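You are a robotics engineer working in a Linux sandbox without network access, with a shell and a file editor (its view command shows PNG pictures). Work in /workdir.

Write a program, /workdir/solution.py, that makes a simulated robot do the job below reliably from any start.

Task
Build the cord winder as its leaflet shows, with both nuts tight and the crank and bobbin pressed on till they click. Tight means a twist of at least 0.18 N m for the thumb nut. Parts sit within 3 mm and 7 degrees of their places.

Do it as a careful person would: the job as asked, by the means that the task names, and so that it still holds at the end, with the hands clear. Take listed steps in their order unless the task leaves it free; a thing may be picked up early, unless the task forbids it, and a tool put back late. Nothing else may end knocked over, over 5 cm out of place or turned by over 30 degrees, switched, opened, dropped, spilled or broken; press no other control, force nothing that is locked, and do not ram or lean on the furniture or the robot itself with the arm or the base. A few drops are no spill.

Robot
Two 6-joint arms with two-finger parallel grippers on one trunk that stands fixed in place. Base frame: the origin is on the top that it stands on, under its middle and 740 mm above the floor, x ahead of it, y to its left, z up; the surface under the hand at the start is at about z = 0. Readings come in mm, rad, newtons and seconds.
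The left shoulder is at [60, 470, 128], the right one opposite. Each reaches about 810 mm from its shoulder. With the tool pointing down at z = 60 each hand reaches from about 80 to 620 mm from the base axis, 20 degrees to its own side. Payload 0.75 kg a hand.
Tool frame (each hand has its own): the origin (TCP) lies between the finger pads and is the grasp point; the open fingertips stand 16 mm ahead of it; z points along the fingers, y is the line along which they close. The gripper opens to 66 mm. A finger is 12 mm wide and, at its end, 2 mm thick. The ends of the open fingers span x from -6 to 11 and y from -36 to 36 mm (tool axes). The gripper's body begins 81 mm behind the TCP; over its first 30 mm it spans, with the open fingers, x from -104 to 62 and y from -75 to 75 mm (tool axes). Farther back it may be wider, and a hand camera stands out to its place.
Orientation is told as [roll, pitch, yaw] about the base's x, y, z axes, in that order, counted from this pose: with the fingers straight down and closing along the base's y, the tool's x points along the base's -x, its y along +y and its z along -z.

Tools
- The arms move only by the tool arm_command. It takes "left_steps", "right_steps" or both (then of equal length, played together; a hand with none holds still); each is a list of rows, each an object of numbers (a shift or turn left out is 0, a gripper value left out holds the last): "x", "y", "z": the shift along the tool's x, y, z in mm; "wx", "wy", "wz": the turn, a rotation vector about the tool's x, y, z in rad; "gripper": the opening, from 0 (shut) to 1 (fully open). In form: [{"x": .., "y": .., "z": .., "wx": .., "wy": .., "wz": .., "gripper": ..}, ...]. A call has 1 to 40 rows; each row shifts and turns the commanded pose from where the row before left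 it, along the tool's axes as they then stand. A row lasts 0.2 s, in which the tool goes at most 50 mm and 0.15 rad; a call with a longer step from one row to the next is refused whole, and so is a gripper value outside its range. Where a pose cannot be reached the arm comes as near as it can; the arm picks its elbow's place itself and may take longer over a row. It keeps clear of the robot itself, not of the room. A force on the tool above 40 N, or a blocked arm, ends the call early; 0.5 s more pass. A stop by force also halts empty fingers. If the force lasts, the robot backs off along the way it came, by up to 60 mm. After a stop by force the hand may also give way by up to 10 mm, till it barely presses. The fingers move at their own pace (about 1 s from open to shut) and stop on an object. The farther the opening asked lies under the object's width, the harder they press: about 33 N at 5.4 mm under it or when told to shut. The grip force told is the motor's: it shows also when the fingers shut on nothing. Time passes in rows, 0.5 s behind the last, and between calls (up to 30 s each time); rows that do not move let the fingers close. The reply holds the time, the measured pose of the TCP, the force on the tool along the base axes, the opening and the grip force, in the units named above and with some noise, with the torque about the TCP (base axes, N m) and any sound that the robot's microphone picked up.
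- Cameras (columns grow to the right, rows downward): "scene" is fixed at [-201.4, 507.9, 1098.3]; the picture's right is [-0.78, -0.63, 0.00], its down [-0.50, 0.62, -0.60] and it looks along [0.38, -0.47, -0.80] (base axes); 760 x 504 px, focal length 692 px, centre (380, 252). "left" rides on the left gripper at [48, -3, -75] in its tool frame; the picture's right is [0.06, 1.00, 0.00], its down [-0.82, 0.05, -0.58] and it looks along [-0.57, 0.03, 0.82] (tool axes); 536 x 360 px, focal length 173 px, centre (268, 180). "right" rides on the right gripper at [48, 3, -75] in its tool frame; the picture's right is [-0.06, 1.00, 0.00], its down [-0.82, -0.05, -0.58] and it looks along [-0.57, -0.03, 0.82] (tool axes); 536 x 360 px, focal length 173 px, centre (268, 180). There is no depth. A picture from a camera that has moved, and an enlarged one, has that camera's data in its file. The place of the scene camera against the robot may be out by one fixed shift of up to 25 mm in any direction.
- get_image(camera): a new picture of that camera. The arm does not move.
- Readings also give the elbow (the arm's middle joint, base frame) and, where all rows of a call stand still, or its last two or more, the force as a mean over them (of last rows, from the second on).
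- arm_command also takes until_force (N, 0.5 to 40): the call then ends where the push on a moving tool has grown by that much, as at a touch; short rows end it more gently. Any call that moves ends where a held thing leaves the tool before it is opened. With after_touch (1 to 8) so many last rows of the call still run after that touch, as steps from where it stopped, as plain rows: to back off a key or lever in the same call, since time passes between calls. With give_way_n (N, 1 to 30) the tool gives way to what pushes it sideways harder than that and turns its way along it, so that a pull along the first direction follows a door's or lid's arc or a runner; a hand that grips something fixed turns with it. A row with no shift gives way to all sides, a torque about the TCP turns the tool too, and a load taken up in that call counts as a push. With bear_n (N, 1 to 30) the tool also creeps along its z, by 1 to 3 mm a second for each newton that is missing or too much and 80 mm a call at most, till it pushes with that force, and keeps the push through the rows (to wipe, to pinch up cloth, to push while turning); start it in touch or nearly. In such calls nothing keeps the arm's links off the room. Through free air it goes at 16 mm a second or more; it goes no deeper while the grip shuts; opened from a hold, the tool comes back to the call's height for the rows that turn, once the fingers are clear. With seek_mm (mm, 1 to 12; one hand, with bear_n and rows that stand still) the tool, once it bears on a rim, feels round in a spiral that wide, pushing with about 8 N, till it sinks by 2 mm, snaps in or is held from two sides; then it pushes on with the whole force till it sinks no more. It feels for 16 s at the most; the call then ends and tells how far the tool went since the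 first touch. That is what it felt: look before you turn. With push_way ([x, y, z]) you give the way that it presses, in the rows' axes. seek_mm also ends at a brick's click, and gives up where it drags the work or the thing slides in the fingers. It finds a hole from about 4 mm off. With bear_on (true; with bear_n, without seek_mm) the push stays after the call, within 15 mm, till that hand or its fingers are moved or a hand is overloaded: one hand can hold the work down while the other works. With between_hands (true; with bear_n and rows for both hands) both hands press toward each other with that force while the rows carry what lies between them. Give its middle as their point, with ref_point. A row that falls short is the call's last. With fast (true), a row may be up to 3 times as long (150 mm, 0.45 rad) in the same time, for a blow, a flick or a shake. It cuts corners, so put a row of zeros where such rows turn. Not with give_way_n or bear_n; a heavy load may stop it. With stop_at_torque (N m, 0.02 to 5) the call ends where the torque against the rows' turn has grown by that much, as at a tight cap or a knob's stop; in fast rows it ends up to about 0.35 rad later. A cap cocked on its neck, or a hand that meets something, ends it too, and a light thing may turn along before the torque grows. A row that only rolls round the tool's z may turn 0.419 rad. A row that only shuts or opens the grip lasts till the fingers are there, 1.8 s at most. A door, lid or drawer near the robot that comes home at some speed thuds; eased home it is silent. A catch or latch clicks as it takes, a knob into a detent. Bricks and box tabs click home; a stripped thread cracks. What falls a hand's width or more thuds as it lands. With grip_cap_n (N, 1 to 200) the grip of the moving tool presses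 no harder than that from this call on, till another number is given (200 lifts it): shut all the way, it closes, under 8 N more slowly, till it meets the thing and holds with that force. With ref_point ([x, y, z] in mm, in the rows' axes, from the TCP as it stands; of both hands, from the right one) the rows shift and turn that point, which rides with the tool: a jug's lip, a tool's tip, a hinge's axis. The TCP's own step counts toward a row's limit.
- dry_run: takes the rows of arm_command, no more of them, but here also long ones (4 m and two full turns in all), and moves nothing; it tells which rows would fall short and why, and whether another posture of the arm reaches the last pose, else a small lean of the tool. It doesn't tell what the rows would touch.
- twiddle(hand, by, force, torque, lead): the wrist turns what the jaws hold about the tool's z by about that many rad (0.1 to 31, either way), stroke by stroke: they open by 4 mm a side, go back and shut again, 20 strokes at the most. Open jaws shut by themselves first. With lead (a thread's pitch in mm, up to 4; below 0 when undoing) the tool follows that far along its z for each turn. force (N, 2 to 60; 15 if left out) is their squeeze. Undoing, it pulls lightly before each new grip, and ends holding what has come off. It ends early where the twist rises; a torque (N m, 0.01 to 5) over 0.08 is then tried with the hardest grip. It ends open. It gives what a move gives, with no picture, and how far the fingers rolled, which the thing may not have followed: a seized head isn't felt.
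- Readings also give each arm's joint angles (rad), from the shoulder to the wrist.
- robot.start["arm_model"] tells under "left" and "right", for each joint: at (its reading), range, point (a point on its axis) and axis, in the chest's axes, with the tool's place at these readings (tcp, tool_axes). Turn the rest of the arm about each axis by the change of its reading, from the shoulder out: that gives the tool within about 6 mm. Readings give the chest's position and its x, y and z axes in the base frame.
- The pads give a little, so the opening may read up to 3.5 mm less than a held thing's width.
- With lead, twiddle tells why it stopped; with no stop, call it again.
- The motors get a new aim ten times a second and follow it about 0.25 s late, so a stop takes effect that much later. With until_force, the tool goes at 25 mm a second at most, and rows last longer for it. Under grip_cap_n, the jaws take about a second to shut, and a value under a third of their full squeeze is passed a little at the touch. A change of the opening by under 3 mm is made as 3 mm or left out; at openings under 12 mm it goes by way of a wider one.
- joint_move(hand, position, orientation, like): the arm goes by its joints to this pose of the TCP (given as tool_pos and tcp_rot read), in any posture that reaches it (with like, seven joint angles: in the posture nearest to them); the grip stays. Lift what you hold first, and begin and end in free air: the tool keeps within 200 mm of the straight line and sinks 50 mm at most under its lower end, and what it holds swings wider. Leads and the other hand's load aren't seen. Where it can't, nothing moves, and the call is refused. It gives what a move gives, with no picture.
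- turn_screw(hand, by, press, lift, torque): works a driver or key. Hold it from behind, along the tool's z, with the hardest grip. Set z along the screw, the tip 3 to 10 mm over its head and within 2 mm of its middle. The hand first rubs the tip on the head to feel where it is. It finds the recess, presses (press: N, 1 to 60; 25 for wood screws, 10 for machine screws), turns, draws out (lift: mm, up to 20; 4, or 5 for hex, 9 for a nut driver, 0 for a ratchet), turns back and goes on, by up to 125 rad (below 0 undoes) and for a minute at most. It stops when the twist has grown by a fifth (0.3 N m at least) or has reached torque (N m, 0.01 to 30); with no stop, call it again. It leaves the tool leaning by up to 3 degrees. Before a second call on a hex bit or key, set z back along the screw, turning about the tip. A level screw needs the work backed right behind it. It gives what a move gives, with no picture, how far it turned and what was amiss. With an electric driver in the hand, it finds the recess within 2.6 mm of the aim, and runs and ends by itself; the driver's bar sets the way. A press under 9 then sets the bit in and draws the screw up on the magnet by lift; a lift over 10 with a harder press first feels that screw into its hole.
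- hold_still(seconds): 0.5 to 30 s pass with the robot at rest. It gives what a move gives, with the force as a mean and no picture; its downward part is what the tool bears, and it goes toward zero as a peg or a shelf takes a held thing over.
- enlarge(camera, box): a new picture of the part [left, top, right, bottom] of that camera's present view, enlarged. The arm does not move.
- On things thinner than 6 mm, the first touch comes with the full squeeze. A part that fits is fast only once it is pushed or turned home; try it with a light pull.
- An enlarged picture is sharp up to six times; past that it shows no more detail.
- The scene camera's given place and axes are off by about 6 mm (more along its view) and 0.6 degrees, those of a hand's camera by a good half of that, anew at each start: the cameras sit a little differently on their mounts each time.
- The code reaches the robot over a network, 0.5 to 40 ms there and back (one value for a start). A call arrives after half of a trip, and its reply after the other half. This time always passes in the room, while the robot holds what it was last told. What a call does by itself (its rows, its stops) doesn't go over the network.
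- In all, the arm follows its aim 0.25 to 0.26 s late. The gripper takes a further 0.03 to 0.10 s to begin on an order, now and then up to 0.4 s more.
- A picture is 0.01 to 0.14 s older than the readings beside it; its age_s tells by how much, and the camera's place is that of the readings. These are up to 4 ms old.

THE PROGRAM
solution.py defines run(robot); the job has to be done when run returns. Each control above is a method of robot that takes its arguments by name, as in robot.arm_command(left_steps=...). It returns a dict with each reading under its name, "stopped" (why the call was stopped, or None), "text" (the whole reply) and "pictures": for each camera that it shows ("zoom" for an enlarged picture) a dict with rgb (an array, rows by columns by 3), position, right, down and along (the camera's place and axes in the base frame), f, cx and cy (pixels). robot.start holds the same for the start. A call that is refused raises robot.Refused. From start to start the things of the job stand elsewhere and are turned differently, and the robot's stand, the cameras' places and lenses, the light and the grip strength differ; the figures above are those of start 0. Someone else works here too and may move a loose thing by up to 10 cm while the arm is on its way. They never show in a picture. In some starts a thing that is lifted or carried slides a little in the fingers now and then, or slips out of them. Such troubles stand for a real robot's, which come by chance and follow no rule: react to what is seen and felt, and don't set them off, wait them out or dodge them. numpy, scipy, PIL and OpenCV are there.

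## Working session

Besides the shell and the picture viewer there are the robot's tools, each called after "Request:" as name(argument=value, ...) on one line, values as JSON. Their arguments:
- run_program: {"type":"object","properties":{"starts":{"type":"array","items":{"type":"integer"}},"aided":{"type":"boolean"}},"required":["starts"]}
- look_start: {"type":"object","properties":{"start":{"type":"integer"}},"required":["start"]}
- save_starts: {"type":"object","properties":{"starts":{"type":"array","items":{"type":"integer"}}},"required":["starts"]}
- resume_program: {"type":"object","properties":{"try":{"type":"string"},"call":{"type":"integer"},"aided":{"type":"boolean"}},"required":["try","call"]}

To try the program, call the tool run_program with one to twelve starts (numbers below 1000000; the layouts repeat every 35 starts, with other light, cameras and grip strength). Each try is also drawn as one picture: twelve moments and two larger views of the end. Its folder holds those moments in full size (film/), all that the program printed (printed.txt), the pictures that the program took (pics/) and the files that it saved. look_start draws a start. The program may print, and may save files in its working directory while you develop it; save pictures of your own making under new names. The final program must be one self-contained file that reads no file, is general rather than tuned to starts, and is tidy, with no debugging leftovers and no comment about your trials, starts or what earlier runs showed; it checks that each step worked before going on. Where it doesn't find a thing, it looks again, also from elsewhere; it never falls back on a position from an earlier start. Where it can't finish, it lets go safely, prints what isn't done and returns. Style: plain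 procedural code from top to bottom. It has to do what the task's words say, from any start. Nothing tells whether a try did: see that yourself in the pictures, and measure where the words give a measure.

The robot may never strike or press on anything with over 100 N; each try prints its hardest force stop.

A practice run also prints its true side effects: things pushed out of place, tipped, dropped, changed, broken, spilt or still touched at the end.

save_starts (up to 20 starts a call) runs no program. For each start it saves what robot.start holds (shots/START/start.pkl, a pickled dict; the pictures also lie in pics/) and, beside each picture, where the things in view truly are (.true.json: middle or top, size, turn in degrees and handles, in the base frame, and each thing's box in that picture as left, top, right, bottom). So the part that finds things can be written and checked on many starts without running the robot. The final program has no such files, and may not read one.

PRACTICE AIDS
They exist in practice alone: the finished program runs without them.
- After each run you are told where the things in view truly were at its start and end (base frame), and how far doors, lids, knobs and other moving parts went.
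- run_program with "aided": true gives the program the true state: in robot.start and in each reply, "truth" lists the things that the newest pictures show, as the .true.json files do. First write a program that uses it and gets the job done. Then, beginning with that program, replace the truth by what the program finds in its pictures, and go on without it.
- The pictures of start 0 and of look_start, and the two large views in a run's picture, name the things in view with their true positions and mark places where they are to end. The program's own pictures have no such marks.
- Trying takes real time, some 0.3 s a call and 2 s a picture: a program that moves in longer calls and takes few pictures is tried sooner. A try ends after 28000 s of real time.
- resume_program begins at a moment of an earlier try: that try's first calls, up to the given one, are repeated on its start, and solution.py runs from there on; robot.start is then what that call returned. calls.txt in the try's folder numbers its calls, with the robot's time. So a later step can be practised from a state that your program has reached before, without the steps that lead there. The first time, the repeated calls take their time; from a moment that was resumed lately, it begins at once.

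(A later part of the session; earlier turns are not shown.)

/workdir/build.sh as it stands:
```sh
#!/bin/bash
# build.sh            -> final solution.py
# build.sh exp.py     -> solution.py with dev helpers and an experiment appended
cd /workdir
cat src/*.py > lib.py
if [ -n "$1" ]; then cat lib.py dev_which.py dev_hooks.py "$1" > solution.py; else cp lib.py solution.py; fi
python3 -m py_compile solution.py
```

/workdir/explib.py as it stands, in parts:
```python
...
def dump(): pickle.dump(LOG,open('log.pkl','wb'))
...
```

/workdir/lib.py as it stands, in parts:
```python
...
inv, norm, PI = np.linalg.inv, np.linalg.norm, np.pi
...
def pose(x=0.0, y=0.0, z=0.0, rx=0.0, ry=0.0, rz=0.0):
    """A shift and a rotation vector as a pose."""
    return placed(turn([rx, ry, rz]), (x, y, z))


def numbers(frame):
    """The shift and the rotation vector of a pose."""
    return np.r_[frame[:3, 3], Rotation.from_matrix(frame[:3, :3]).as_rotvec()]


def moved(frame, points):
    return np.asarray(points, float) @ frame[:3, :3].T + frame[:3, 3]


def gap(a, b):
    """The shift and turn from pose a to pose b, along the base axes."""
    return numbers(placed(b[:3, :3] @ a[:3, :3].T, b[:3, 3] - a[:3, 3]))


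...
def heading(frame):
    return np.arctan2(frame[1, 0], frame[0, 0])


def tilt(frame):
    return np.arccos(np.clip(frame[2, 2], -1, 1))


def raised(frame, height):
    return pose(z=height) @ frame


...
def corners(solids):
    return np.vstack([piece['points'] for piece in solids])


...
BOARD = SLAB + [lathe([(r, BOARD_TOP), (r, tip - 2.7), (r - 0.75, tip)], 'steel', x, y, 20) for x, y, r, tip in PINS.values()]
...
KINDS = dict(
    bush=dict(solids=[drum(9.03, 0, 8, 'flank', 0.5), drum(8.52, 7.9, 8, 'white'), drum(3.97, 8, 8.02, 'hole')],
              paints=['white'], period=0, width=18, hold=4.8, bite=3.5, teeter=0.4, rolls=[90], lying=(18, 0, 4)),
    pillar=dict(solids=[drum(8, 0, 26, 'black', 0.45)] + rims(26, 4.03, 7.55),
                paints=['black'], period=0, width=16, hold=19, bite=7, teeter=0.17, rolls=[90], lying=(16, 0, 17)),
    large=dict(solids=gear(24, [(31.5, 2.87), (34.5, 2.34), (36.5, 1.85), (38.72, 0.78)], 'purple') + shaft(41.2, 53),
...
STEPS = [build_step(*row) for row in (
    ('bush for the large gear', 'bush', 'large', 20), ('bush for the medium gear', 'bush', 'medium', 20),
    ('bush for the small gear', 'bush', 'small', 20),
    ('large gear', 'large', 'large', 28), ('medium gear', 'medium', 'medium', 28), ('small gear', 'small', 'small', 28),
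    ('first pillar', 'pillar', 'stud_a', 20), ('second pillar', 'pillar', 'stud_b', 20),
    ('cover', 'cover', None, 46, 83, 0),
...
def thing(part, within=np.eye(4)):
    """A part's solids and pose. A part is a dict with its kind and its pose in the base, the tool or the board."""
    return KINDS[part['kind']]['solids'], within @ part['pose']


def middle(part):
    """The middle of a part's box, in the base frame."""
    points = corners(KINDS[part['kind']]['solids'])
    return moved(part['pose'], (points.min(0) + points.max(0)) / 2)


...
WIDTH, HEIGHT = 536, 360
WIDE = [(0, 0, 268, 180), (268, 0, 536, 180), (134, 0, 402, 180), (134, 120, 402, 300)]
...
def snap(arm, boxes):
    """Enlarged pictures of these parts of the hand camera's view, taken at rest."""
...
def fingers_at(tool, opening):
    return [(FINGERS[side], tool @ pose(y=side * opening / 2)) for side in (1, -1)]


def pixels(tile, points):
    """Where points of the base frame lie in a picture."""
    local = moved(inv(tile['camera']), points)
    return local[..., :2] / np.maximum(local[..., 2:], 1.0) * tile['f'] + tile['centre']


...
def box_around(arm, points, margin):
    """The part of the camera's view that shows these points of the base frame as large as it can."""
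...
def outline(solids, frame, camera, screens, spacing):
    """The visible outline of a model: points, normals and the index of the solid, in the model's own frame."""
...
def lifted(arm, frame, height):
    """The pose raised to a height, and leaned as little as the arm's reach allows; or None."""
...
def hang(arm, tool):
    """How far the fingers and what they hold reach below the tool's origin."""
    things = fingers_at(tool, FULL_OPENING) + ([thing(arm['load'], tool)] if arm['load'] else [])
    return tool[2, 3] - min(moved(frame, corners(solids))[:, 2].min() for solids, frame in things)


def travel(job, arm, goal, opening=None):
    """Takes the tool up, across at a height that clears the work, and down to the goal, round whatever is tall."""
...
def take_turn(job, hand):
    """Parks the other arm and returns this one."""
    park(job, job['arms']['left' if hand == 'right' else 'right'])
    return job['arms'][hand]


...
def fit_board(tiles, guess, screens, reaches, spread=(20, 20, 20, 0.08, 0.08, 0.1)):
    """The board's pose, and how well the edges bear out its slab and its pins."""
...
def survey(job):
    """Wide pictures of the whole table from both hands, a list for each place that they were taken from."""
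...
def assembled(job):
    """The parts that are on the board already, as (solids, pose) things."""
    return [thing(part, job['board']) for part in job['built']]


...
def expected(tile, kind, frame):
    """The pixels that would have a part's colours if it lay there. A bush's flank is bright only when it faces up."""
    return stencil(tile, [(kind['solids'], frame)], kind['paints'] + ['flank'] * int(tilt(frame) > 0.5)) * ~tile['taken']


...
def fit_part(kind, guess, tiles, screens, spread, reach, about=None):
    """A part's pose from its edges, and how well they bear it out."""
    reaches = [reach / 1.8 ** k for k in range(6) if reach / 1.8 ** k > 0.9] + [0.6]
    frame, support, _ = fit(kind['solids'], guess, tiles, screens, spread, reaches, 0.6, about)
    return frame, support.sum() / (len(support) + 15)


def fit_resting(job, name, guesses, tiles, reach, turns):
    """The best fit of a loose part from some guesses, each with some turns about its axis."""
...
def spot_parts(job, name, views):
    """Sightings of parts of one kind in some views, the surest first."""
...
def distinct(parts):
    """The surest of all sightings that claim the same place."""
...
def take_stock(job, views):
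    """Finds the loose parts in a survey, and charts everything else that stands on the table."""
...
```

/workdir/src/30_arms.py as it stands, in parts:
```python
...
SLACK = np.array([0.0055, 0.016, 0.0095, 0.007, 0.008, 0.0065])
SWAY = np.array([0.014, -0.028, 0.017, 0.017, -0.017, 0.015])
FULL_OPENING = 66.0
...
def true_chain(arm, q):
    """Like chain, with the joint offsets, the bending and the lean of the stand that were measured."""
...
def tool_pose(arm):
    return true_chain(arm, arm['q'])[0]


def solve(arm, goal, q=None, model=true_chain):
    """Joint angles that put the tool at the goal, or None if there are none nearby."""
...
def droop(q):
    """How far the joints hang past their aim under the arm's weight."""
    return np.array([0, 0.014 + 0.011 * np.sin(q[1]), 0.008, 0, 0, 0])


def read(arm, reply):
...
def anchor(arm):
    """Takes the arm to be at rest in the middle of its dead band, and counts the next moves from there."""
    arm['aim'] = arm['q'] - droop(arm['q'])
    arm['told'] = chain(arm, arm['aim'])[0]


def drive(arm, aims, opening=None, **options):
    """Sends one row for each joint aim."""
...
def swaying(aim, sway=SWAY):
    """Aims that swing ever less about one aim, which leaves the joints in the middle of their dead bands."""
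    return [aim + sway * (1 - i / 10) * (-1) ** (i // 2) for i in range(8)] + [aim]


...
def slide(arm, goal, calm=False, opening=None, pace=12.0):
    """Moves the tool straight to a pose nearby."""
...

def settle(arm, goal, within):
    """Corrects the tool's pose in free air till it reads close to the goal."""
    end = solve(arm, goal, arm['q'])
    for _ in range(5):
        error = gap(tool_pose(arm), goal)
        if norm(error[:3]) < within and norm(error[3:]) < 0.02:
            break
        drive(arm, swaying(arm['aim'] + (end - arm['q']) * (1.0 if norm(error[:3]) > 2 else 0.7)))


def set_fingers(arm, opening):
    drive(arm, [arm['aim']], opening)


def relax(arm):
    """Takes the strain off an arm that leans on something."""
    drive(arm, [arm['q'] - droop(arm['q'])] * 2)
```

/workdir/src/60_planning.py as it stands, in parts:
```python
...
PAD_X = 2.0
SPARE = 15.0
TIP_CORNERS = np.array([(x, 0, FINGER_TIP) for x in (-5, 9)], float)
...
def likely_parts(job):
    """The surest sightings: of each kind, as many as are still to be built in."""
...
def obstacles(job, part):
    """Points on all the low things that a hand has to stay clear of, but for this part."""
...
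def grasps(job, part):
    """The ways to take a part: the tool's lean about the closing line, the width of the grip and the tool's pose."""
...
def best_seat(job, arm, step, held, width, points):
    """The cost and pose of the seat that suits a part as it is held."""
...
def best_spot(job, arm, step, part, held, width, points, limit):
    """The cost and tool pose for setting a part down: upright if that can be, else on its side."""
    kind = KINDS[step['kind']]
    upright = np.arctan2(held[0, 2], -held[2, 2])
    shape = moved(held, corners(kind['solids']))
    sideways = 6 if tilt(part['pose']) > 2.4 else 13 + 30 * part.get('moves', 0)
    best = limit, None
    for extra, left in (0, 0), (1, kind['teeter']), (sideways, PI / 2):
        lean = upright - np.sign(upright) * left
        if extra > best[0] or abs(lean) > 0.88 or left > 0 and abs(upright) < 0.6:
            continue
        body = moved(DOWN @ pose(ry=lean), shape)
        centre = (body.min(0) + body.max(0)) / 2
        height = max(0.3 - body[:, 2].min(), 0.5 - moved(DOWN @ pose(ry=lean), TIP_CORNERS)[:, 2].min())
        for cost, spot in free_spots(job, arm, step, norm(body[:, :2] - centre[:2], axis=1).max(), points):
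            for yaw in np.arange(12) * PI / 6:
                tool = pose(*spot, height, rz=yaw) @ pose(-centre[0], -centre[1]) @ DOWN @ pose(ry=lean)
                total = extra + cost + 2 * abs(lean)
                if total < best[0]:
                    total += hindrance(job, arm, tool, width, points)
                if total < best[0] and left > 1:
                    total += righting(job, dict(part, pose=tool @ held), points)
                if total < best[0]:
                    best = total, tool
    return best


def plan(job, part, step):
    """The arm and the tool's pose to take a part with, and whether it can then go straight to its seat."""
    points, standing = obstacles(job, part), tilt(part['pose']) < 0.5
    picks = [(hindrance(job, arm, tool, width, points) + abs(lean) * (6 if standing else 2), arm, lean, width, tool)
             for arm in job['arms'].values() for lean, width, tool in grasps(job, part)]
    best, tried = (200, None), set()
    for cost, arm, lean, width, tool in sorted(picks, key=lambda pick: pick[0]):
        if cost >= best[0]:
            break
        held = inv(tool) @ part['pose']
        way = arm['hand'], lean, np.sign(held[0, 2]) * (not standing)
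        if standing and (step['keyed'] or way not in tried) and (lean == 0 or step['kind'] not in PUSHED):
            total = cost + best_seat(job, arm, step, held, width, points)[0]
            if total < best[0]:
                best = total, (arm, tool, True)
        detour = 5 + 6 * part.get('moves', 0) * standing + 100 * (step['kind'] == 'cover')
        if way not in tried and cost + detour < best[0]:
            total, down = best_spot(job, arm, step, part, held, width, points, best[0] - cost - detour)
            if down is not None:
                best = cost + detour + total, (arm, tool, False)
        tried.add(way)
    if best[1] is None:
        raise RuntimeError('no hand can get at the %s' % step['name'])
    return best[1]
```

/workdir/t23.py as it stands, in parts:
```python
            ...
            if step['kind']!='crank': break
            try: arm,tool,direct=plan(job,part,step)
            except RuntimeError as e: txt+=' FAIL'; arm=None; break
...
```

Request:
resume_program(try="runs/012_start2", call=111)

```text
start 2: the program ran to its end; ended at 441 s after 169 calls; force stops 0; side effects: none; picture: runs/014_start2/film.png
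truly, at the start (base frame, mm): winder base middle [284.0, -79.0, 33.0], turned 86.0 degrees; white bush middle [64.0, -330.0, 4.0], turned -68.0 degrees; white bush middle [69.0, -129.0, 4.0], turned 162.0 degrees; white bush middle [394.0, -274.0, 4.0], turned -113.0 degrees; large gear middle [255.0, 254.0, 27.0], turned -5.0 degrees; medium gear middle [323.0, 117.0, 9.0], turned -89.0 degrees; small gear middle [448.0, 153.0, 28.0], turned 24.0 degrees; black pillar middle [90.0, -292.0, 13.0], turned -150.0 degrees; black pillar middle [329.0, -438.0, 13.0], turned -58.0 degrees; gear cover middle [409.0, -79.0, 15.0], turned -87.0 degrees; cord spool middle [255.0, -264.0, 25.0], turned 95.0 degrees; cord guide middle [264.0, 166.0, 28.0], turned -69.0 degrees; thumb nut middle [178.0, -108.0, 7.0], turned -108.0 degrees; thumb nut middle [156.0, -334.0, 7.0], turned -126.0 degrees; crank middle [203.0, 134.0, 10.0], turned -20.0 degrees; empty bobbin middle [372.0, -364.0, 15.0], turned 176.0 degrees
truly, at the end (base frame, mm): winder base middle [284.0, -79.0, 33.0], turned 86.0 degrees; white bush middle [64.0, -330.0, 4.0], turned -68.0 degrees; white bush middle [69.0, -129.0, 4.0], turned 162.0 degrees; white bush middle [394.0, -274.0, 4.0], turned -113.0 degrees; large gear middle [255.0, 254.0, 27.0], turned -5.0 degrees; medium gear middle [323.0, 117.0, 9.0], turned -89.0 degrees; small gear middle [448.0, 153.0, 28.0], turned 24.0 degrees; black pillar middle [90.0, -292.0, 13.0], turned -150.0 degrees; black pillar middle [329.0, -438.0, 13.0], turned -58.0 degrees; gear cover middle [409.0, -79.0, 15.0], turned -87.0 degrees; cord spool middle [255.0, -264.0, 25.0], turned 95.0 degrees; cord guide middle [264.0, 166.0, 28.0], turned -69.0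 degrees; thumb nut middle [178.0, -108.0, 7.0], turned -108.0 degrees; thumb nut middle [156.0, -334.0, 7.0], turned -126.0 degrees; crank middle [203.0, 134.0, 10.0], turned -20.0 degrees; empty bobbin middle [372.0, -364.0, 15.0], turned 176.0 degrees
0.13 -0.11  0.02] 9s
  slack [  0.69   3.74   9.71  19.31   1.13  21.13   4.71  13.19   0.09 -11.06   3.94  -3.66]
left 300 250 travel [ 0.15 -0.88  0.95]
  slide [-0.43 -0.29  3.54] [  1.12 -10.05  -0.92   0.78   3.37  -1.1 ]
  creep [np.float64(3.6), np.float64(0.5), np.float64(2.4), np.float64(1.4), np.float64(3.5), np.float64(0.8)] [ 0.39  0.93 -0.54] [ 0.29  0.93 -0.64] 10s
  creep [np.float64(1.0), np.float64(2.2), np.float64(0.7), np.float64(0.3), np.float64(0.8), np.float64(0.8)] [-1.42 -0.66  1.13] [-1.52 -0.66  0.92] 11s
  creep [np.float64(3.5), np.float64(1.8), np.float64(0.8), np.float64(1.1), np.float64(2.2), np.float64(2.3)] [ 1.71 -0.25  0.64] [1.31 0.05 0.34] 11s
  creep [np.float64(3.2), np.float64(1.1), np.float64(0.5), np.float64(1.3), np.float64(1.1), np.float64(0.5)] [-0.31 -0.05  0.25] [-0.41  0.05  0.05] 11s
  slack [ 0.91 14.4   6.25 -1.14  4.71  8.62  1.29  3.43 13.48  2.71  4.01 -4.47]
left 300 60 travel [-2.03 -1.57  0.35]
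  slide [-0.91 -2.    2.67] [ 3.   -2.58 -4.94  1.96  0.64 -1.24]
  creep [np.float64(3.5), np.float64(0.8), np.float64(1.9), np.float64(1.4), np.float64(0.9), np.float64(0.6)] [ 0.11  0.01 -0.68] [ 0.11 -0.09 -0.57] 11s
  creep [np.float64(2.7), np.float64(2.3), np.float64(1.3), np.float64(1.1), np.float64(0.5), np.float64(1.2)] [ 0.14 -0.53  1.07] [ 0.04 -0.43  0.77] 11s
  creep [np.float64(2.1), np.float64(0.7), np.float64(2.6), np.float64(1.7), np.float64(1.7), np.float64(2.7)] [ 0.2  -0.74 -0.95] [-0.1  -0.43 -1.37] 10s
  creep [np.float64(1.9), np.float64(1.4), np.float64(2.1), np.float64(2.2), np.float64(1.5), np.float64(1.1)] [ 0.16 -0.85 -0.54] [ 0.06 -0.75 -0.64] 11s
  slack [-1.28 18.5   1.11  1.31 -1.66  1.12  3.75  5.55  5.97  1.21  0.97 -2.19]
left 380 330 travel [ 0.13 -2.04  0.89]
  slide [-0.27 -0.46  1.74] [-0.24 -4.81 -0.2   3.35  1.24 -1.84]
  creep [np.float64(1.8), np.float64(3.8), np.float64(0.8), np.float64(0.9), np.float64(0.5), np.float64(0.5)] [-0.07 -0.16  0.41] [-0.17 -0.27  0.31] 10s
  creep [np.float64(3.0), np.float64(1.3), np.float64(1.0), np.float64(0.7), np.float64(0.5), np.float64(0.2)] [ 0.12 -0.05 -0.21] [-0.08  0.05 -0.32] 9s
  creep [np.float64(1.0), np.float64(0.4), np.float64(0.3)] [-0.28  0.03 -0.02] [-0.28  0.23 -0.12] 5s
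  creep [np.float64(2.5), np.float64(0.9), np.float64(1.8), np.float64(1.3), np.float64(1.3), np.float64(1.0)] [ 0.   -1.63 -0.05] [-0.2  -1.53 -0.25] 10s
  slack [  4.21  12.28   4.35  -5.21   1.99  19.75  -6.67   5.97   7.13   6.44   0.09 -25.38]
```

```bash
cd /workdir && python3 - <<'E'
s=open('src/30_arms.py').read()
a=s.index('def settle('); b=s.index('def set_fingers')
s=s[:a]+'''def shoulder_step(arm, q, drop):
    """The change of the joints with which the shoulder alone lowers the tool by this much."""
    return np.eye(6)[1] * drop / -true_chain(arm, q)[1][2, 1]


def poise(arm, goal, height, within, probes):
    """Brings the tool to rest so far above the goal that the shoulder alone will lower it there.

    The other joints then stay in their dead bands, which makes the landing exact. It is judged at
    the probes, points in the frame of the tool.
    """
    end = solve(arm, goal, arm['q'])
    if end is None:
        raise RuntimeError('a pose is out of reach')
    above = end - shoulder_step(arm, end, height)
    for _ in range(7):
        drop = tool_pose(arm)[2, 3] - goal[2, 3]
        landing = true_chain(arm, arm['q'] + shoulder_step(arm, arm['q'], drop))[0]
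        miss = norm((moved(landing, probes) - moved(goal, probes))[:, :2], axis=1).max()
        if miss < within and drop > height / 2 and norm(gap(landing, goal)[3:]) < 0.025:
            break
        drive(arm, swaying(arm['aim'] + (above - arm['q']) * (1.0 if miss > 2 else 0.7)))
    return miss


def dip(arm, height, strain):
    """Lowers the tool to a height by the shoulder alone, aiming at most so far past where it is. Returns what is left."""
    lead = 0.6 * SLACK[1] * np.eye(6)[1]
    for _ in range(4):
        left = tool_pose(arm)[2, 3] - height
        limit = arm['q'] - droop(arm['q']) + SLACK + shoulder_step(arm, arm['q'], strain)
        if left < 0.6 or arm['aim'][1] > limit[1] - 0.002:
            break
        aim = arm['aim'] + lead + shoulder_step(arm, arm['q'], left)
        aim[1], lead = min(aim[1], limit[1]), 0
        drive(arm, [(arm['aim'] + aim) / 2, aim, aim])
    return tool_pose(arm)[2, 3] - height


'''+s[b:]
open('src/30_arms.py','w').write(s)

s=open('src/60_planning.py').read()
s=s.replace('''"""The arm and the tool's pose to take a part with, and whether it can then go straight to its seat."""''','''"""The cost of taking a part, with the arm and the tool's pose for it and whether it can go straight to its seat."""''')
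s=s.replace('''    if best[1] is None:
        raise RuntimeError('no hand can get at the %s' % step['name'])
    return best[1]
''','''    return best
''')
open('src/60_planning.py','w').write(s)
s=open('t23.py').read()
s=s.replace("arm,tool,direct=plan(job,part,step)","arm,tool,direct=plan(job,part,step)[1]")
open('t23.py','w').write(s)
E
cat > src/70_handling.py <<'E'


# ---------------------------------------------------------------- taking and setting down

def close_ups(arm, name, frame, margin):
    """Pictures that show a part at this pose as large as can be; the long cover takes three."""
    points = corners(KINDS[name]['solids'])
    sections = [np.clip(points, (x - 45, -99, -99), (x + 45, 99, 99)) for x in ((-66, 0, 66) if name == 'cover' else (5,))]
    return snap(arm, [box_around(arm, moved(frame, section), margin) for section in sections])


def look_around(job):
    """Surveys the table anew."""
    take_stock(job, survey(job))


def choose(job, step):
    """The loose part that suits a step best, and the plan for taking it."""
    for _ in range(2):
        options = [(*plan(job, part, step), part) for part in likely_parts(job) if part['kind'] == step['kind']]
        options = [option for option in options if option[1] is not None]
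        if options:
            _, way, part = min(options, key=lambda option: option[0] + 30 * max(0, 1.3 - option[2]['score']))
            return part, way
        look_around(job)
    raise RuntimeError('no %s is found where a hand can get at it' % step['name'])


def find_again(job, arm, part):
    """Looks at a loose part from above and brings the stock up to date. Returns the part if it lies as expected."""
    found = []
    for wide in (False, True):
        tiles = snap(arm, WIDE) if wide else close_ups(arm, part['kind'], part['pose'], 14)
        found = [seen for seen in spot_parts(job, part['kind'], [tiles]) if seen['support'] > 0.55]
        if found:
            break
    job['loose'] = distinct([other for other in job['loose'] if other is not part] + found)
    for seen in job['loose']:
        if any(seen is other for other in found) and norm(middle(seen) - middle(part)) < 45:
            seen['moves'] = part.get('moves', 0)
            if norm(middle(seen) - middle(part)) < 9 and seen['pose'][:3, 2] @ part['pose'][:3, 2] > 0.97:
                return seen
    return None


def like_grasp(job, part, tool):
    """The width and the tool's pose of the grasp that is most like a planned one."""
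    _, width, tool = min(grasps(job, part), key=lambda grasp: norm(grasp[2][:3, :3] - tool[:3, :3]))
    return width, tool


def rise(job, arm):
    """Lifts the tool straight up till it and its load are clear of the work."""
    tool = tool_pose(arm)
    for height in tool[2, 3] + 25, job['top'] + hang(arm, tool) + 12:
        goal = lifted(arm, tool, height)
        if goal is not None and goal[2, 3] > tool_pose(arm)[2, 3] + 4:
            slide(arm, goal)


def sight_load(arm, spread=(2, 0.4, 2, 0.01, 0.06, 0.02)):
    """Measures how the part sits in the fingers. Returns the pictures."""
    load = arm['load']
    if abs(arm['opening'] - load['opening']) > 4:
        raise RuntimeError('the %s has slipped from the fingers' % load['kind'])
    tiles = close_ups(arm, load['kind'], tool_pose(arm) @ load['pose'], 8)
    tool = tiles[0]['tool']
    for reach in 2.5, 7:
        frame, support = fit_part(KINDS[load['kind']], tool @ load['pose'], tiles, [], np.array(spread) * reach / 2.5, reach,
                                  tool @ pose(PAD_X, 0, 10))
        if support > 0.6:
            load['pose'] = inv(tool) @ frame
            return tiles
    raise RuntimeError('the %s does not sit in the fingers as it should' % load['kind'])


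def grip(job, arm, part, tool):
    """Goes down round a part that lies under the hand, shuts the fingers on it and lifts it."""
    width, tool = like_grasp(job, part, tool)
    set_fingers(arm, width + SPARE)
    slide(arm, raised(tool, 9), calm=True)
    frame, support = fit_resting(job, part['kind'], [part['pose']], close_ups(arm, part['kind'], part['pose'], 8), 3, 1)
    if support < 0.5:
        raise RuntimeError('the %s is not between the fingers' % part['kind'])
    part['pose'] = frame
    _, tool = like_grasp(job, part, tool)
    poise(arm, tool, 6, 1.0, TIP_CORNERS)
    dip(arm, tool[2, 3], 8)
    held = inv(tool_pose(arm)) @ part['pose']
    set_fingers(arm, 0)
    if not width - 6 < arm['opening'] < width + 3:
        raise RuntimeError('the fingers have missed the %s' % part['kind'])
    job['loose'] = [other for other in job['loose'] if other is not part]
    arm['load'] = dict(part, pose=pose(y=(inv(tool) @ part['pose'] - held)[1, 3]) @ held, opening=arm['opening'], lay=part)
    rise(job, arm)
    sight_load(arm, (2, 0.6, 2, 0.02, 0.06, 0.05))


def take(job, step):
    """Picks up a part for a step. Returns the arm, and whether the part can go straight to its seat."""
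    for _ in range(6):
        part, (arm, tool, direct) = choose(job, step)
        take_turn(job, arm['hand'])
        travel(job, arm, lifted(arm, tool, job['top'] + 26), FULL_OPENING)
        part = find_again(job, arm, part)
        if part is not None:
            grip(job, arm, part, tool)
            return arm, direct
    raise RuntimeError('the %s is not where it was seen' % step['name'])


def let_go(job, arm):
    """Opens the fingers just clear of the part, and lifts them away."""
    relax(arm)
    set_fingers(arm, arm['opening'] + SPARE)
    arm['load'] = None
    rise(job, arm)


def set_down(job, arm, step):
    """Puts the held part on a bare place of the table, from where it is easier to build in."""
    load = arm['load']
    _, tool = best_spot(job, arm, step, load['lay'], load['pose'], arm['opening'], obstacles(job, None), 500)
    if tool is None:
        raise RuntimeError('there is no room to set the %s down' % step['name'])
    travel(job, arm, raised(tool, 25))
    sight_load(arm)
    lowest = min(moved(frame, corners(solids))[:, 2].min() for solids, frame in [thing(load, tool)] + fingers_at(tool, 0))
    slide(arm, raised(tool, 5 - lowest), calm=True)
    dip(arm, tool[2, 3] - lowest - 1.5, 6)
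    frame = tool_pose(arm) @ load['pose']
    if tilt(frame) < 0.9:
        frame = pose(frame[0, 3], frame[1, 3], rz=heading(frame))
    let_go(job, arm)
    job['loose'].append(dict(kind=load['kind'], pose=frame, score=1.5, moves=load.get('moves', 0) + 1))
E
cat > src/80_building.py <<'E'


# ---------------------------------------------------------------- building

OFFSETS = [(0, 0), (0, 0)] + [(1.2 * np.cos(a), 1.2 * np.sin(a)) for a in np.arange(6) * 2.1 + np.arange(6) // 3]


def sight_work(job, arm, tiles, loosely):
    """Measures the board's pose afresh; if it may have been moved, it is sought farther off too."""
    screens = assembled(job) + ([thing(arm['load'], tiles[0]['tool'])] if arm['load'] else [])
    spread = np.array([3, 3, 1.5, 0.008, 0.008, 0.02] if loosely else [0.7, 0.7, 0.5, 0.003, 0.003, 0.004])
    frame, slab, pins = fit_board(tiles, job['board'], screens, (5, 3, 1.5, 0.8) if loosely else (1.5, 0.8), spread)
    if slab > 0.5:
        job['board'] = frame
    elif loosely:
        raise RuntimeError('the base is not where it was')
    return frame, slab, pins


def tool_for(job, arm, seat, height):
    """The tool's pose that holds the load over its seat, with its foot at this height of the board's frame."""
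    return job['board'] @ raised(seat, height - seat[2, 3]) @ inv(arm['load']['pose'])


def foot_height(job, arm):
    return (inv(job['board']) @ tool_pose(arm) @ arm['load']['pose'])[2, 3]


def bring(job, arm, step):
    """Carries the held part over its seat, and returns that seat."""
    cost, seat = best_seat(job, arm, step, arm['load']['pose'], arm['opening'], obstacles(job, None))
    if cost > 150:
        raise RuntimeError('the place of the %s is out of reach' % step['name'])
    travel(job, arm, lifted(arm, tool_for(job, arm, seat, step['entry'] + 8), job['top'] + hang(arm, tool_pose(arm)) + 10))
    sight_load(arm)
    sight_work(job, arm, snap(arm, WIDE), True)
    return seat


def enter(job, arm, step, seat, depth):
    """Gets the held part's bore over the tip of its pin, by this depth."""
    for offset in OFFSETS:
        slide(arm, tool_for(job, arm, seat, step['entry'] + 6), calm=True)
        sight_work(job, arm, sight_load(arm) + snap(arm, WIDE), False)
        bores = moved(arm['load']['pose'], [(x, 0, 0) for x in ((-95, 95) if step['kind'] == 'cover' else (0,))])
        goal = pose(*offset) @ tool_for(job, arm, seat, step['entry'] - 1)
        poise(arm, goal, 6, 0.5, bores)
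        if dip(arm, goal[2, 3] + 1 - depth, 9) < depth - 2.5:
            return
    raise RuntimeError('the %s does not go onto its pin' % step['name'])


def lower(job, arm, step, seat):
    """Slides the held part down its pin to its seat, and rocks it where it catches."""
    catches = 0
    while foot_height(job, arm) > seat[2, 3] + 0.8:
        before = foot_height(job, arm)
        height = max(before - 10, seat[2, 3] - 1.5)
        relax(arm)
        slide(arm, tool_for(job, arm, seat, height), pace=6)
        if foot_height(job, arm) > before - 1:
            catches += 1
            if foot_height(job, arm) < seat[2, 3] + 2.5:
                break
            if catches > 3:
                raise RuntimeError('the %s catches on its way down' % step['name'])
            rock = np.eye(6)[5] * (0.12 if step['kind'] in ('medium', 'small') else 0) + 0.7 * SWAY
            drive(arm, swaying(arm['aim'] + shoulder_step(arm, arm['q'], 6), rock))


def seated(job, arm, step, seat):
    """Checks from above that a part sits in its place, and if so counts it as built."""
    kind = KINDS[step['kind']]
    tiles = close_ups(arm, step['kind'], job['board'] @ seat, 8)
    frame, support = fit_part(kind, job['board'] @ seat, tiles, assembled(job), (1, 1, 2, 0.03, 0.03, 0.1), 3)
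    part = dict(kind=step['kind'], pose=inv(job['board']) @ frame)
    if support < 0.5 or norm((part['pose'] - seat)[:3, 3]) > 2.8 or tilt(part['pose']) > 0.1:
        return False
    part['pose'] = pose(*seat[:3, 3], rz=heading(part['pose']))
    job['built'].append(part)
    job['top'] = max(job['top'], moved(part['pose'], corners(kind['solids']))[:, 2].max())
    return True


def build_in(job, arm, step):
    seat = bring(job, arm, step)
    enter(job, arm, step, seat, 5)
    lower(job, arm, step, seat)
    let_go(job, arm)
    if not seated(job, arm, step, seat):
        raise RuntimeError('the %s does not sit in its place' % step['name'])
E
cat > dev_hooks.py <<'E'


import pickle, time, os
from PIL import Image
np.set_printoptions(precision=2, suppress=True, linewidth=200)
def N(T): return numbers(T) * [1, 1, 1, 57.3, 57.3, 57.3]
def F(v): return '[' + ' '.join('%.1f' % x for x in np.ravel(v)) + ']'
def slim(tiles): return [{k: t[k] for k in ('rgb', 'f', 'centre', 'q', 'opening', 'hand', 'tool', 'camera')} for t in tiles]
def bare(job):
    return dict(job, arms={h: {k: v for k, v in a.items() if k not in ('robot', 'reply')} for h, a in job['arms'].items()})
DEV = dict(calls=0, t=0.0, log=None, n=0, job=None, shots=[], reply=None)


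def L(*a):
    if DEV['log'] is None: DEV['log'] = open('log.txt', 'w')
    print('%d/%.0f' % (DEV['calls'], DEV['t']), *a, file=DEV['log'], flush=True)


class Counted:
    def __init__(self, robot): self._r = robot; self.start = robot.start; self.Refused = robot.Refused
    def __getattr__(self, name):
        f = getattr(self._r, name)
        def g(*a, **k):
            DEV['calls'] += 1
            r = f(*a, **k); DEV['t'] = r.get('t', DEV['t'])
            extra = [l for l in r['text'].split('\n') if not l.startswith(('t:', 'left_', 'right_', 'chest')) and l.strip()]
            if name not in ('enlarge', 'hold_still') and extra: L('   >>', name, ' | '.join(extra)[:400])
            if r.get('truth'): DEV['truth'] = r['truth']
            return r
        return g


def _wrap(name, after, before=None):
    f = globals()[name]
    def g(*a, **k):
        t0 = time.process_time(); s = before(*a, **k) if before else None
        try: r = f(*a, **k)
        except RuntimeError as e:
            if not getattr(e, 'seen', 0): L('!!', name, e); e.seen = 1; keep('err')
            raise
        DEV['s'] = s; after(r, time.process_time() - t0, *a, **k); return r
    globals()[name] = g


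def keep(tag):
    for k, tiles in enumerate(DEV['shots'][-2:]):
        pickle.dump(dict(tiles=slim(tiles), job=bare(DEV['job'])), open('%s_%d_%d.pkl' % (tag, DEV['calls'], k), 'wb'))


def checkpoint(job, tag):
    pickle.dump(dict(job=bare(job), calls=DEV['calls'], fresh=1), open('ck_%s.pkl' % tag, 'wb')); L('checkpoint', tag)


def attach(robot, path):
    D = pickle.load(open(path, 'rb')); job = DEV['job'] = D['job']; DEV['calls'] = D.get('calls', 111); robot = Counted(robot)
    for a in job['arms'].values():
        a['robot'] = robot; read(a, robot.hold_still(seconds=0.5))
        if 'fresh' not in D: anchor(a)
    return job, D


def overlay(tiles, things, tag):
    ims = []
    for t in tiles:
        img = t['rgb'].copy()
        for solids, T in things:
            P, _, _ = outline(solids, T, t['camera'], t['fingers'], 1.2)
            for u in pixels(t, moved(T, P)):
                if 0 <= u[0] < WIDTH - 1 and 0 <= u[1] < HEIGHT - 1: img[int(u[1]):int(u[1]) + 2, int(u[0]):int(u[0]) + 2] = (0, 255, 0)
        ims.append(img)
    Image.fromarray(np.hstack(ims)).save('v%04d_%s.jpg' % (DEV['calls'], tag), quality=85)


def _snap(r, dt, *a): DEV['shots'] = DEV['shots'][-3:] + [r]
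def _fit_part(r, dt, kind, guess, tiles, *a):
    DEV['fit'] = (kind, guess, tiles, r)
def _last(tag):
    kind, guess, tiles, (frame, support) = DEV['fit']; overlay(tiles, [(kind['solids'], frame)], tag)
    return 'sup %.2f d %s' % (support, F(gap(guess, frame) * [1, 1, 1, 57.3, 57.3, 57.3]))
_wrap('snap', _snap)
_wrap('fit_part', _fit_part)
_wrap('choose', lambda r, dt, job, step: L('choose', step['name'], F(middle(r[0])), 'score %.2f' % r[0]['score'], r[1][0]['hand'], 'lean %.0f' % (180 - 57.3 * tilt(r[1][1])), 'direct' if r[1][2] else 'relay', '%.0fs' % dt))
_wrap('find_again', lambda r, dt, job, arm, part: L(' find', r and (F(middle(r) - middle(part)), 'sup %.2f score %.2f' % (r['support'], r['score']))) or (r is None and keep('find')))
_wrap('poise', lambda r, dt, *a: L('  poise miss %.2f calls %d' % (r, DEV['calls'] - DEV['s'])), lambda *a: DEV['calls'])
_wrap('dip', lambda r, dt, arm, *a: L('  dip left %.1f calls %d force %s' % (r, DEV['calls'] - DEV['s'], F(arm['force']))), lambda *a: DEV['calls'])
_wrap('sight_load', lambda r, dt, arm, *a: L('  load', _last('load'), 'held', F(arm['load']['pose'][:3, 3]), 'open %.1f' % arm['opening']))
_wrap('sight_work', lambda r, dt, job, arm, tiles, *a: L('  board', 'slab %.2f pins %.2f' % r[1:], 'd', F(N(inv(DEV['s']) @ r[0]))) or overlay(tiles, [(BOARD, r[0])], 'board'), lambda job, *a: job['board'])
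_wrap('lower', lambda r, dt, job, arm, step, seat: L('  lowered to %.1f calls %d force %s' % (foot_height(job, arm) - seat[2, 3], DEV['calls'] - DEV['s'], F(arm['force']))), lambda *a: DEV['calls'])
_wrap('seated', lambda r, dt, job, arm, step, seat: L(' seated', r, _last('seated')) or (r or keep('seated')))
_wrap('take_stock', lambda r, dt, job, views: L('stock %.0fs' % dt, ' '.join('%s%s%.2f%s' % (p['kind'], F(middle(p)[:2]), p['score'], '*' * int(tilt(p['pose']) > 0.5)) for p in job['loose'])))
E
cat > exp.py <<'E'


def run(robot):
    job, D = attach(robot, '/workdir/runs/012_start2/s.pkl')
    job['built'] = []
    take_stock(job, D['views'])
    try:
        for step in STEPS[:8]:
            while True:
                checkpoint(job, str(DEV['calls']))
                arm, direct = take(job, step)
                if direct:
                    build_in(job, arm, step); break
                set_down(job, arm, step)
    except RuntimeError as e:
        print(e)
    checkpoint(job, str(DEV['calls']))
E
./build.sh exp.py
```

```text
(no output)
```

Request:
resume_program(try="runs/012_start2", call=111)

```text
start 2: the program ran to its end; ended at 418 s after 174 calls; force stops 0; side effects: none; picture: runs/015_start2/film.png
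truly, at the start (base frame, mm): winder base middle [284.0, -79.0, 33.0], turned 86.0 degrees; white bush middle [64.0, -330.0, 4.0], turned -68.0 degrees; white bush middle [69.0, -129.0, 4.0], turned 162.0 degrees; white bush middle [394.0, -274.0, 4.0], turned -113.0 degrees; large gear middle [255.0, 254.0, 27.0], turned -5.0 degrees; medium gear middle [323.0, 117.0, 9.0], turned -89.0 degrees; small gear middle [448.0, 153.0, 28.0], turned 24.0 degrees; black pillar middle [90.0, -292.0, 13.0], turned -150.0 degrees; black pillar middle [329.0, -438.0, 13.0], turned -58.0 degrees; gear cover middle [409.0, -79.0, 15.0], turned -87.0 degrees; cord spool middle [255.0, -264.0, 25.0], turned 95.0 degrees; cord guide middle [264.0, 166.0, 28.0], turned -69.0 degrees; thumb nut middle [178.0, -108.0, 7.0], turned -108.0 degrees; thumb nut middle [156.0, -334.0, 7.0], turned -126.0 degrees; crank middle [203.0, 134.0, 10.0], turned -20.0 degrees; empty bobbin middle [372.0, -364.0, 15.0], turned 176.0 degrees
truly, at the end (base frame, mm): winder base middle [284.0, -79.0, 33.0], turned 86.0 degrees; white bush middle [286.0, -48.0, 24.0], turned 138.0 degrees; white bush middle [283.0, -84.0, 24.0], turned 55.0 degrees; white bush middle [280.0, -142.0, 24.0], turned 79.0 degrees; large gear middle [262.0, 250.0, 27.0], turned -1.0 degrees; medium gear middle [323.0, 117.0, 9.0], turned -89.0 degrees; small gear middle [448.0, 153.0, 28.0], turned 24.0 degrees; black pillar middle [90.0, -292.0, 13.0], turned -150.0 degrees; black pillar middle [329.0, -438.0, 13.0], turned -58.0 degrees; gear cover middle [409.0, -79.0, 15.0], turned -87.0 degrees; cord spool middle [255.0, -264.0, 25.0], turned 95.0 degrees; cord guide middle [264.0, 166.0, 28.0], turned -69.0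 degrees; thumb nut middle [178.0, -108.0, 7.0], turned -108.0 degrees; thumb nut middle [156.0, -334.0, 7.0], turned -126.0 degrees; crank middle [203.0, 134.0, 10.0], turned -20.0 degrees; empty bobbin middle [372.0, -364.0, 15.0], turned 176.0 degrees
the left arm was stopped in row 8 (left hand): the held thing left the tool; the commanded pose is now the measured one
```

```bash
cd /workdir/runs/015_start2 && cut -c1-260 log.txt; ls | head -50 | tr '\n' ' '
```

```text
113/156 stock 18s large[258.6 254.8]1.68 bobbin[377.1 -364.0]1.63 cover[412.2 -77.3]1.59 nut[181.2 -108.5]1.57 medium[327.0 117.6]1.57 crank[207.2 134.2]1.57* small[453.2 154.1]1.52 spool[259.1 -264.2]1.51 nut[159.9 -335.1]1.48 guide[268.3 166.7]1.47 pillar[33
113/156 checkpoint 113
113/156 choose bush for the large gear [398.7 -273.4 3.9] score 1.30 right lean -0 direct 1s
114/180    >> arm_command right joints allow a turn about the tool's z of: [5.585, -0.349]
116/180  find ('[0.1 0.0 0.6]', 'sup 0.66 score 1.54')
117/182    >> arm_command right joints allow a turn about the tool's z of: [5.585, -0.349]
118/186    >> arm_command right joints allow a turn about the tool's z of: [5.585, -0.349]
121/189    >> arm_command right joints allow a turn about the tool's z of: [5.585, -0.349]
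122/191    >> arm_command right joints allow a turn about the tool's z of: [5.585, -0.349]
122/191   poise miss 0.68 calls 2
123/192    >> arm_command right joints allow a turn about the tool's z of: [5.585, -0.349]
124/194    >> arm_command right joints allow a turn about the tool's z of: [5.585, -0.349]
124/194   dip left -1.1 calls 2 force [-3.6 -2.7 3.2]
125/195    >> arm_command right joints allow a turn about the tool's z of: [5.585, -0.349]
126/196    >> arm_command right joints allow a turn about the tool's z of: [5.585, -0.349]
127/199    >> arm_command right joints allow a turn about the tool's z of: [5.585, -0.349]
129/200   load sup 0.73 d [0.1 0.1 -0.0 0.1 -0.2 -0.1] held [2.8 -0.1 16.2] open 16.6
130/209    >> arm_command right joints allow a turn about the tool's z of: [2.269, -3.665]
131/210    >> arm_command right joints allow a turn about the tool's z of: [2.269, -3.665]
133/211   load sup 0.73 d [-0.3 -0.0 0.4 -0.0 0.3 -0.0] held [3.1 -0.1 15.8] open 16.6
138/212   board slab 0.85 pins 0.75 d [-0.4 0.1 0.3 -0.0 -0.0 0.0]
139/216    >> arm_command right joints allow a turn about the tool's z of: [2.269, -3.665]
141/217   load sup 0.73 d [-0.0 -0.0 0.0 0.0 -0.0 -0.0] held [3.1 -0.1 15.7] open 16.6
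146/218   board slab 0.84 pins 0.73 d [0.2 0.4 -0.4 0.0 -0.0 0.0]
147/220    >> arm_command right joints allow a turn about the tool's z of: [2.269, -3.665]
148/223    >> arm_command right joints allow a turn about the tool's z of: [2.269, -3.665]
148/223   poise miss 0.50 calls 2
149/224    >> arm_command right joints allow a turn about the tool's z of: [2.269, -3.665]
150/225    >> arm_command right joints allow a turn about the tool's z of: [2.269, -3.665]
151/226    >> arm_command right joints allow a turn about the tool's z of: [2.269, -3.665]
151/226   dip left 5.6 calls 3 force [-2.1 -3.5 20.9]
152/229    >> arm_command right joints allow a turn about the tool's z of: [2.269, -3.665]
154/230   load sup 0.74 d [-0.1 -0.0 0.2 -0.4 1.2 0.0] held [3.2 -0.1 15.5] open 16.6
159/231   board slab 0.84 pins 0.74 d [0.0 0.3 0.0 -0.0 -0.0 0.1]
160/234    >> arm_command right joints allow a turn about the tool's z of: [2.269, -3.665]
161/236    >> arm_command right joints allow a turn about the tool's z of: [2.269, -3.665]
162/238    >> arm_command right joints allow a turn about the tool's z of: [2.269, -3.665]
163/240    >> arm_command right joints allow a turn about the tool's z of: [2.269, -3.665]
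164/243    >> arm_command right joints allow a turn about the tool's z of: [2.269, -3.665]
164/243   poise miss 0.16 calls 5
165/244    >> arm_command right joints allow a turn about the tool's z of: [2.269, -3.665]
165/244   dip left 0.3 calls 1 force [-1.5 -2.4 1.8]
166/245    >> arm_command right joints allow a turn about the tool's z of: [2.269, -3.665]
167/246    >> arm_command right joints allow a turn about the tool's z of: [2.269, -3.665]
168/247    >> arm_command right joints allow a turn about the tool's z of: [2.269, -3.665]
169/249    >> arm_command right joints allow a turn about the tool's z of: [2.269, -3.665]
170/250    >> arm_command right joints allow a turn about the tool's z of: [2.269, -3.665]
171/251    >> arm_command right joints allow a turn about the tool's z of: [2.269, -3.665]
171/251   lowered to 1.3 calls 6 force [-2.9 -4.6 6.0]
172/252    >> arm_command right joints allow a turn about the tool's z of: [2.269, -3.665]
173/254    >> arm_command right joints allow a turn about the tool's z of: [2.269, -3.665]
174/255    >> arm_command right joints allow a turn about the tool's z of: [2.269, -3.665]
175/257    >> arm_command right joints allow a turn about the tool's z of: [2.269, -3.665]
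177/258  seated True sup 0.68 d [0.2 0.4 1.3 -0.1 0.4 -0.2]
177/258 checkpoint 177
177/258 choose bush for the medium gear [72.5 -129.9 3.9] score 1.25 right lean -0 direct 1s
178/264    >> arm_command right joints allow a turn about the tool's z of: [1.745, -4.189]
180/266  find ('[-0.3 0.7 0.7]', 'sup 0.66 score 1.47')
181/267    >> arm_command right joints allow a turn about the tool's z of: [1.745, -4.189]
182/271    >> arm_command right joints allow a turn about the tool's z of: [1.745, -4.189]
185/274    >> arm_command right joints allow a turn about the tool's z of: [1.745, -4.189]
185/274   poise miss 0.84 calls 1
186/275    >> arm_command right joints allow a turn about the tool's z of: [1.745, -4.189]
186/275   dip left 0.2 calls 1 force [1.2 -2.2 2.4]
187/276    >> arm_command right joints allow a turn about the tool's z of: [1.745, -4.189]
188/278    >> arm_command right joints allow a turn about the tool's z of: [1.745, -4.189]
189/280    >> arm_command right joints allow a turn about the tool's z of: [1.745, -4.189]
191/281   load sup 0.72 d [0.1 -0.0 0.6 0.0 0.1 0.3] held [2.2 -0.0 16.9] open 16.6
192/289    >> arm_command right joints allow a turn about the tool's z of: [0.349, -5.585]
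194/290   load sup 0.71 d [-0.0 0.1 0.2 0.3 0.0 -0.0] held [2.2 -0.1 16.7] open 16.6
199/291   board slab 0.83 pins 0.70 d [0.1 -0.4 0.3 0.1 0.2 -0.1]
200/294    >> arm_command right joints allow a turn about the tool's z of: [0.349, -5.585]
202/295   load sup 0.70 d [-0.0 0.1 0.2 0.0 0.0 -0.0] held [2.3 -0.1 16.5] open 16.6
207/296   board slab 0.83 pins 0.72 d [0.2 -0.1 -0.2 0.0 0.0 -0.1]
208/299    >> arm_command right joints allow a turn about the tool's z of: [0.349, -5.585]
208/299   poise miss 0.36 calls 1
209/300    >> arm_command right joints allow a turn about the tool's z of: [0.349, -5.585]
210/301    >> arm_command right joints allow a turn about the tool's z of: [0.349, -5.585]
210/301   dip left 0.1 calls 2 force [-1.8 -3.2 1.2]
211/302    >> arm_command right joints allow a turn about the tool's z of: [0.349, -5.585]
212/304    >> arm_command right joints allow a turn about the tool's z of: [0.349, -5.585]
213/304    >> arm_command right joints allow a turn about the tool's z of: [0.349, -5.585]
214/306    >> arm_command right joints allow a turn about the tool's z of: [0.349, -5.585]
215/307    >> arm_command right joints allow a turn about the tool's z of: [0.349, -5.585]
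216/308    >> arm_command right joints allow a turn about the tool's z of: [0.349, -5.585]
216/308   lowered to 0.8 calls 6 force [-1.1 -1.6 0.7]
217/310    >> arm_command right joints allow a turn about the tool's z of: [0.349, -5.585]
218/310    >> arm_command right joints allow a turn about the tool's z of: [0.349, -5.585]
219/312    >> arm_command right joints allow a turn about the tool's z of: [0.349, -5.585]
220/314    >> arm_command right joints allow a turn about the tool's z of: [0.349, -5.585]
222/315  seated True sup 0.64 d [0.1 0.4 1.1 0.3 0.1 0.4]
222/315 checkpoint 222
222/315 choose bush for the small gear [68.1 -331.7 4.0] score 1.38 right lean 20 direct 0s
223/324    >> arm_command right joints allow a turn about the tool's z of: [2.967, -3.142]
224/325    >> arm_command right joints allow a turn about the tool's z of: [2.967, -3.142]
226/326  find ('[0.1 0.1 0.6]', 'sup 0.67 score 1.51')
227/327    >> arm_command right joints allow a turn about the tool's z of: [2.967, -3.142]
228/331    >> arm_command right joints allow a turn about the tool's z of: [2.967, -2.967]
231/334    >> arm_command right joints allow a turn about the tool's z of: [2.967, -2.967]
231/334   poise miss 0.95 calls 1
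232/336    >> arm_command right joints allow a turn about the tool's z of: [2.967, -2.967]
232/336   dip left 0.0 calls 1 force [-1.0 -0.8 1.7]
233/337    >> arm_command right joints allow a turn about the tool's z of: [2.967, -2.967]
234/338    >> arm_command right joints allow a turn about the tool's z of: [2.967, -2.967]
235/341    >> arm_command right joints allow a turn about the tool's z of: [2.967, -3.142]
237/342   load sup 0.71 d [0.3 0.5 0.4 0.1 0.0 0.0] held [-0.0 -0.1 18.2] open 16.8
238/350    >> arm_command right joints allow a turn about the tool's z of: [0.873, -5.061]
240/351   load sup 0.70 d [-0.0 -0.0 0.2 0.3 0.2 -0.1] held [0.0 -0.1 18.0] open 16.8
245/352   board slab 0.84 pins 0.74 d [-0.3 0.2 0.4 -0.1 0.1 -0.0]
246/356    >> arm_command right joints allow a turn about the tool's z of: [0.873, -5.061]
248/357   load sup 0.68 d [-0.0 -0.0 0.0 -0.2 0.1 -0.1] held [0.0 -0.2 18.0] open 16.8
253/358   board slab 0.82 pins 0.73 d [0.3 -0.2 0.2 0.0 0.1 0.0]
254/361    >> arm_command right joints allow a turn about the tool's z of: [0.873, -5.061]
255/363    >> arm_command right joints allow a turn about the tool's z of: [0.873, -5.061]
256/365    >> arm_command right joints allow a turn about the tool's z of: [0.873, -5.061]
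257/368    >> arm_command right joints allow a turn about the tool's z of: [0.873, -5.061]
258/370    >> arm_command right joints allow a turn about the tool's z of: [0.873, -5.061]
259/372    >> arm_command right joints allow a turn about the tool's z of: [0.873, -5.061]
260/375    >> arm_command right joints allow a turn about the tool's z of: [0.873, -5.061]
260/375   poise miss 0.70 calls 7
261/376    >> arm_command right joints allow a turn about the tool's z of: [0.873, -5.061]
262/377    >> arm_command right joints allow a turn about the tool's z of: [0.873, -5.061]
262/377   dip left -0.8 calls 2 force [-1.9 -3.2 0.5]
263/378    >> arm_command right joints allow a turn about the tool's z of: [0.873, -5.061]
264/379    >> arm_command right joints allow a turn about the tool's z of: [0.873, -5.061]
265/380    >> arm_command right joints allow a turn about the tool's z of: [0.873, -5.061]
266/382    >> arm_command right joints allow a turn about the tool's z of: [0.873, -5.061]
266/382   lowered to -0.5 calls 4 force [1.3 -1.0 4.9]
267/383    >> arm_command right joints allow a turn about the tool's z of: [0.873, -5.061]
268/384    >> arm_command right joints allow a turn about the tool's z of: [0.873, -5.061]
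269/386    >> arm_command right joints allow a turn about the tool's z of: [0.873, -5.061]
270/387    >> arm_command right joints allow a turn about the tool's z of: [0.873, -5.061]
272/388  seated True sup 0.63 d [0.2 0.3 0.6 -0.4 0.5 1.0]
272/388 checkpoint 272
272/388 choose large gear [258.6 254.8 25.4] score 1.68 left lean 29 direct 1s
273/396    >> arm_command right joints allow a turn about the tool's z of: [2.967, -2.967]
274/402    >> arm_command left joints allow a turn about the tool's z of: [5.411, -0.698]
276/403  find ('[0.5 0.3 1.2]', 'sup 0.82 score 1.76')
277/404    >> arm_command left joints allow a turn about the tool's z of: [5.411, -0.698]
278/408    >> arm_command left joints allow a turn about the tool's z of: [5.411, -0.524]
281/412    >> arm_command left joints allow a turn about the tool's z of: [5.411, -0.524]
281/412   poise miss 0.79 calls 1
282/413    >> arm_command left joints allow a turn about the tool's z of: [5.411, -0.524]
282/413   dip left 0.4 calls 1 force [-1.6 2.9 0.9]
283/414    >> arm_command left joints allow a turn about the tool's z of: [5.411, -0.524]
284/416    >> arm_command left joints allow a turn about the tool's z of: [5.411, -0.524]
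285/418    >> arm_command left joints allow a turn about the tool's z of: [5.236, -0.698] | stopped in row 8 (left hand): the held thing left the tool; the commanded pose is now the measured one
285/418 checkpoint 285
calls.txt ck_113.pkl ck_177.pkl ck_222.pkl ck_272.pkl ck_285.pkl film film.png log.txt pics printed.txt solution.py v0129_load.jpg v0133_load.jpg v0138_board.jpg v0141_load.jpg v0146_board.jpg v0154_load.jpg v0159_board.jpg v0177_seated.jpg v0191_load.jpg v0194_load.jpg v0199_board.jpg v0202_load.jpg v0207_board.jpg v0222_seated.jpg v0237_load.jpg v0240_load.jpg v0245_board.jpg v0248_load.jpg v0253_board.jpg v0272_seated.jpg 
```

```bash
cd /workdir/runs/015_start2 && sed -i "s/if not l.startswith(('t:', 'left_', 'right_', 'chest')) and l.strip()/if not l.startswith(('t:', 'left_', 'right_', 'chest')) and l.strip() and 'joints allow' not in l/" ../../dev_hooks.py; tail -5 calls.txt | cut -c1-300; python3 - <<'E'
from PIL import Image
import numpy as np
a=np.array(Image.open('v0146_board.jpg')); b=np.array(Image.open('v0177_seated.jpg')); c=np.array(Image.open('v0159_board.jpg'))
W=536
Image.fromarray(np.vstack([np.hstack([a[:,:W],a[:,3*W:4*W]]),np.hstack([b,a[:,4*W:]])])).save('/workdir/pics/c.png')
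E
ls film
```

```text
281 411.5 s arm_command
282 412.6 s arm_command
283 413.7 s arm_command
284 415.5 s arm_command
285 417.8 s arm_command
00_154s.png
01_189s.png
02_200s.png
03_223s.png
04_236s.png
05_264s.png
06_280s.png
07_312s.png
08_331s.png
09_370s.png
10_396s.png
11_418s.png
```

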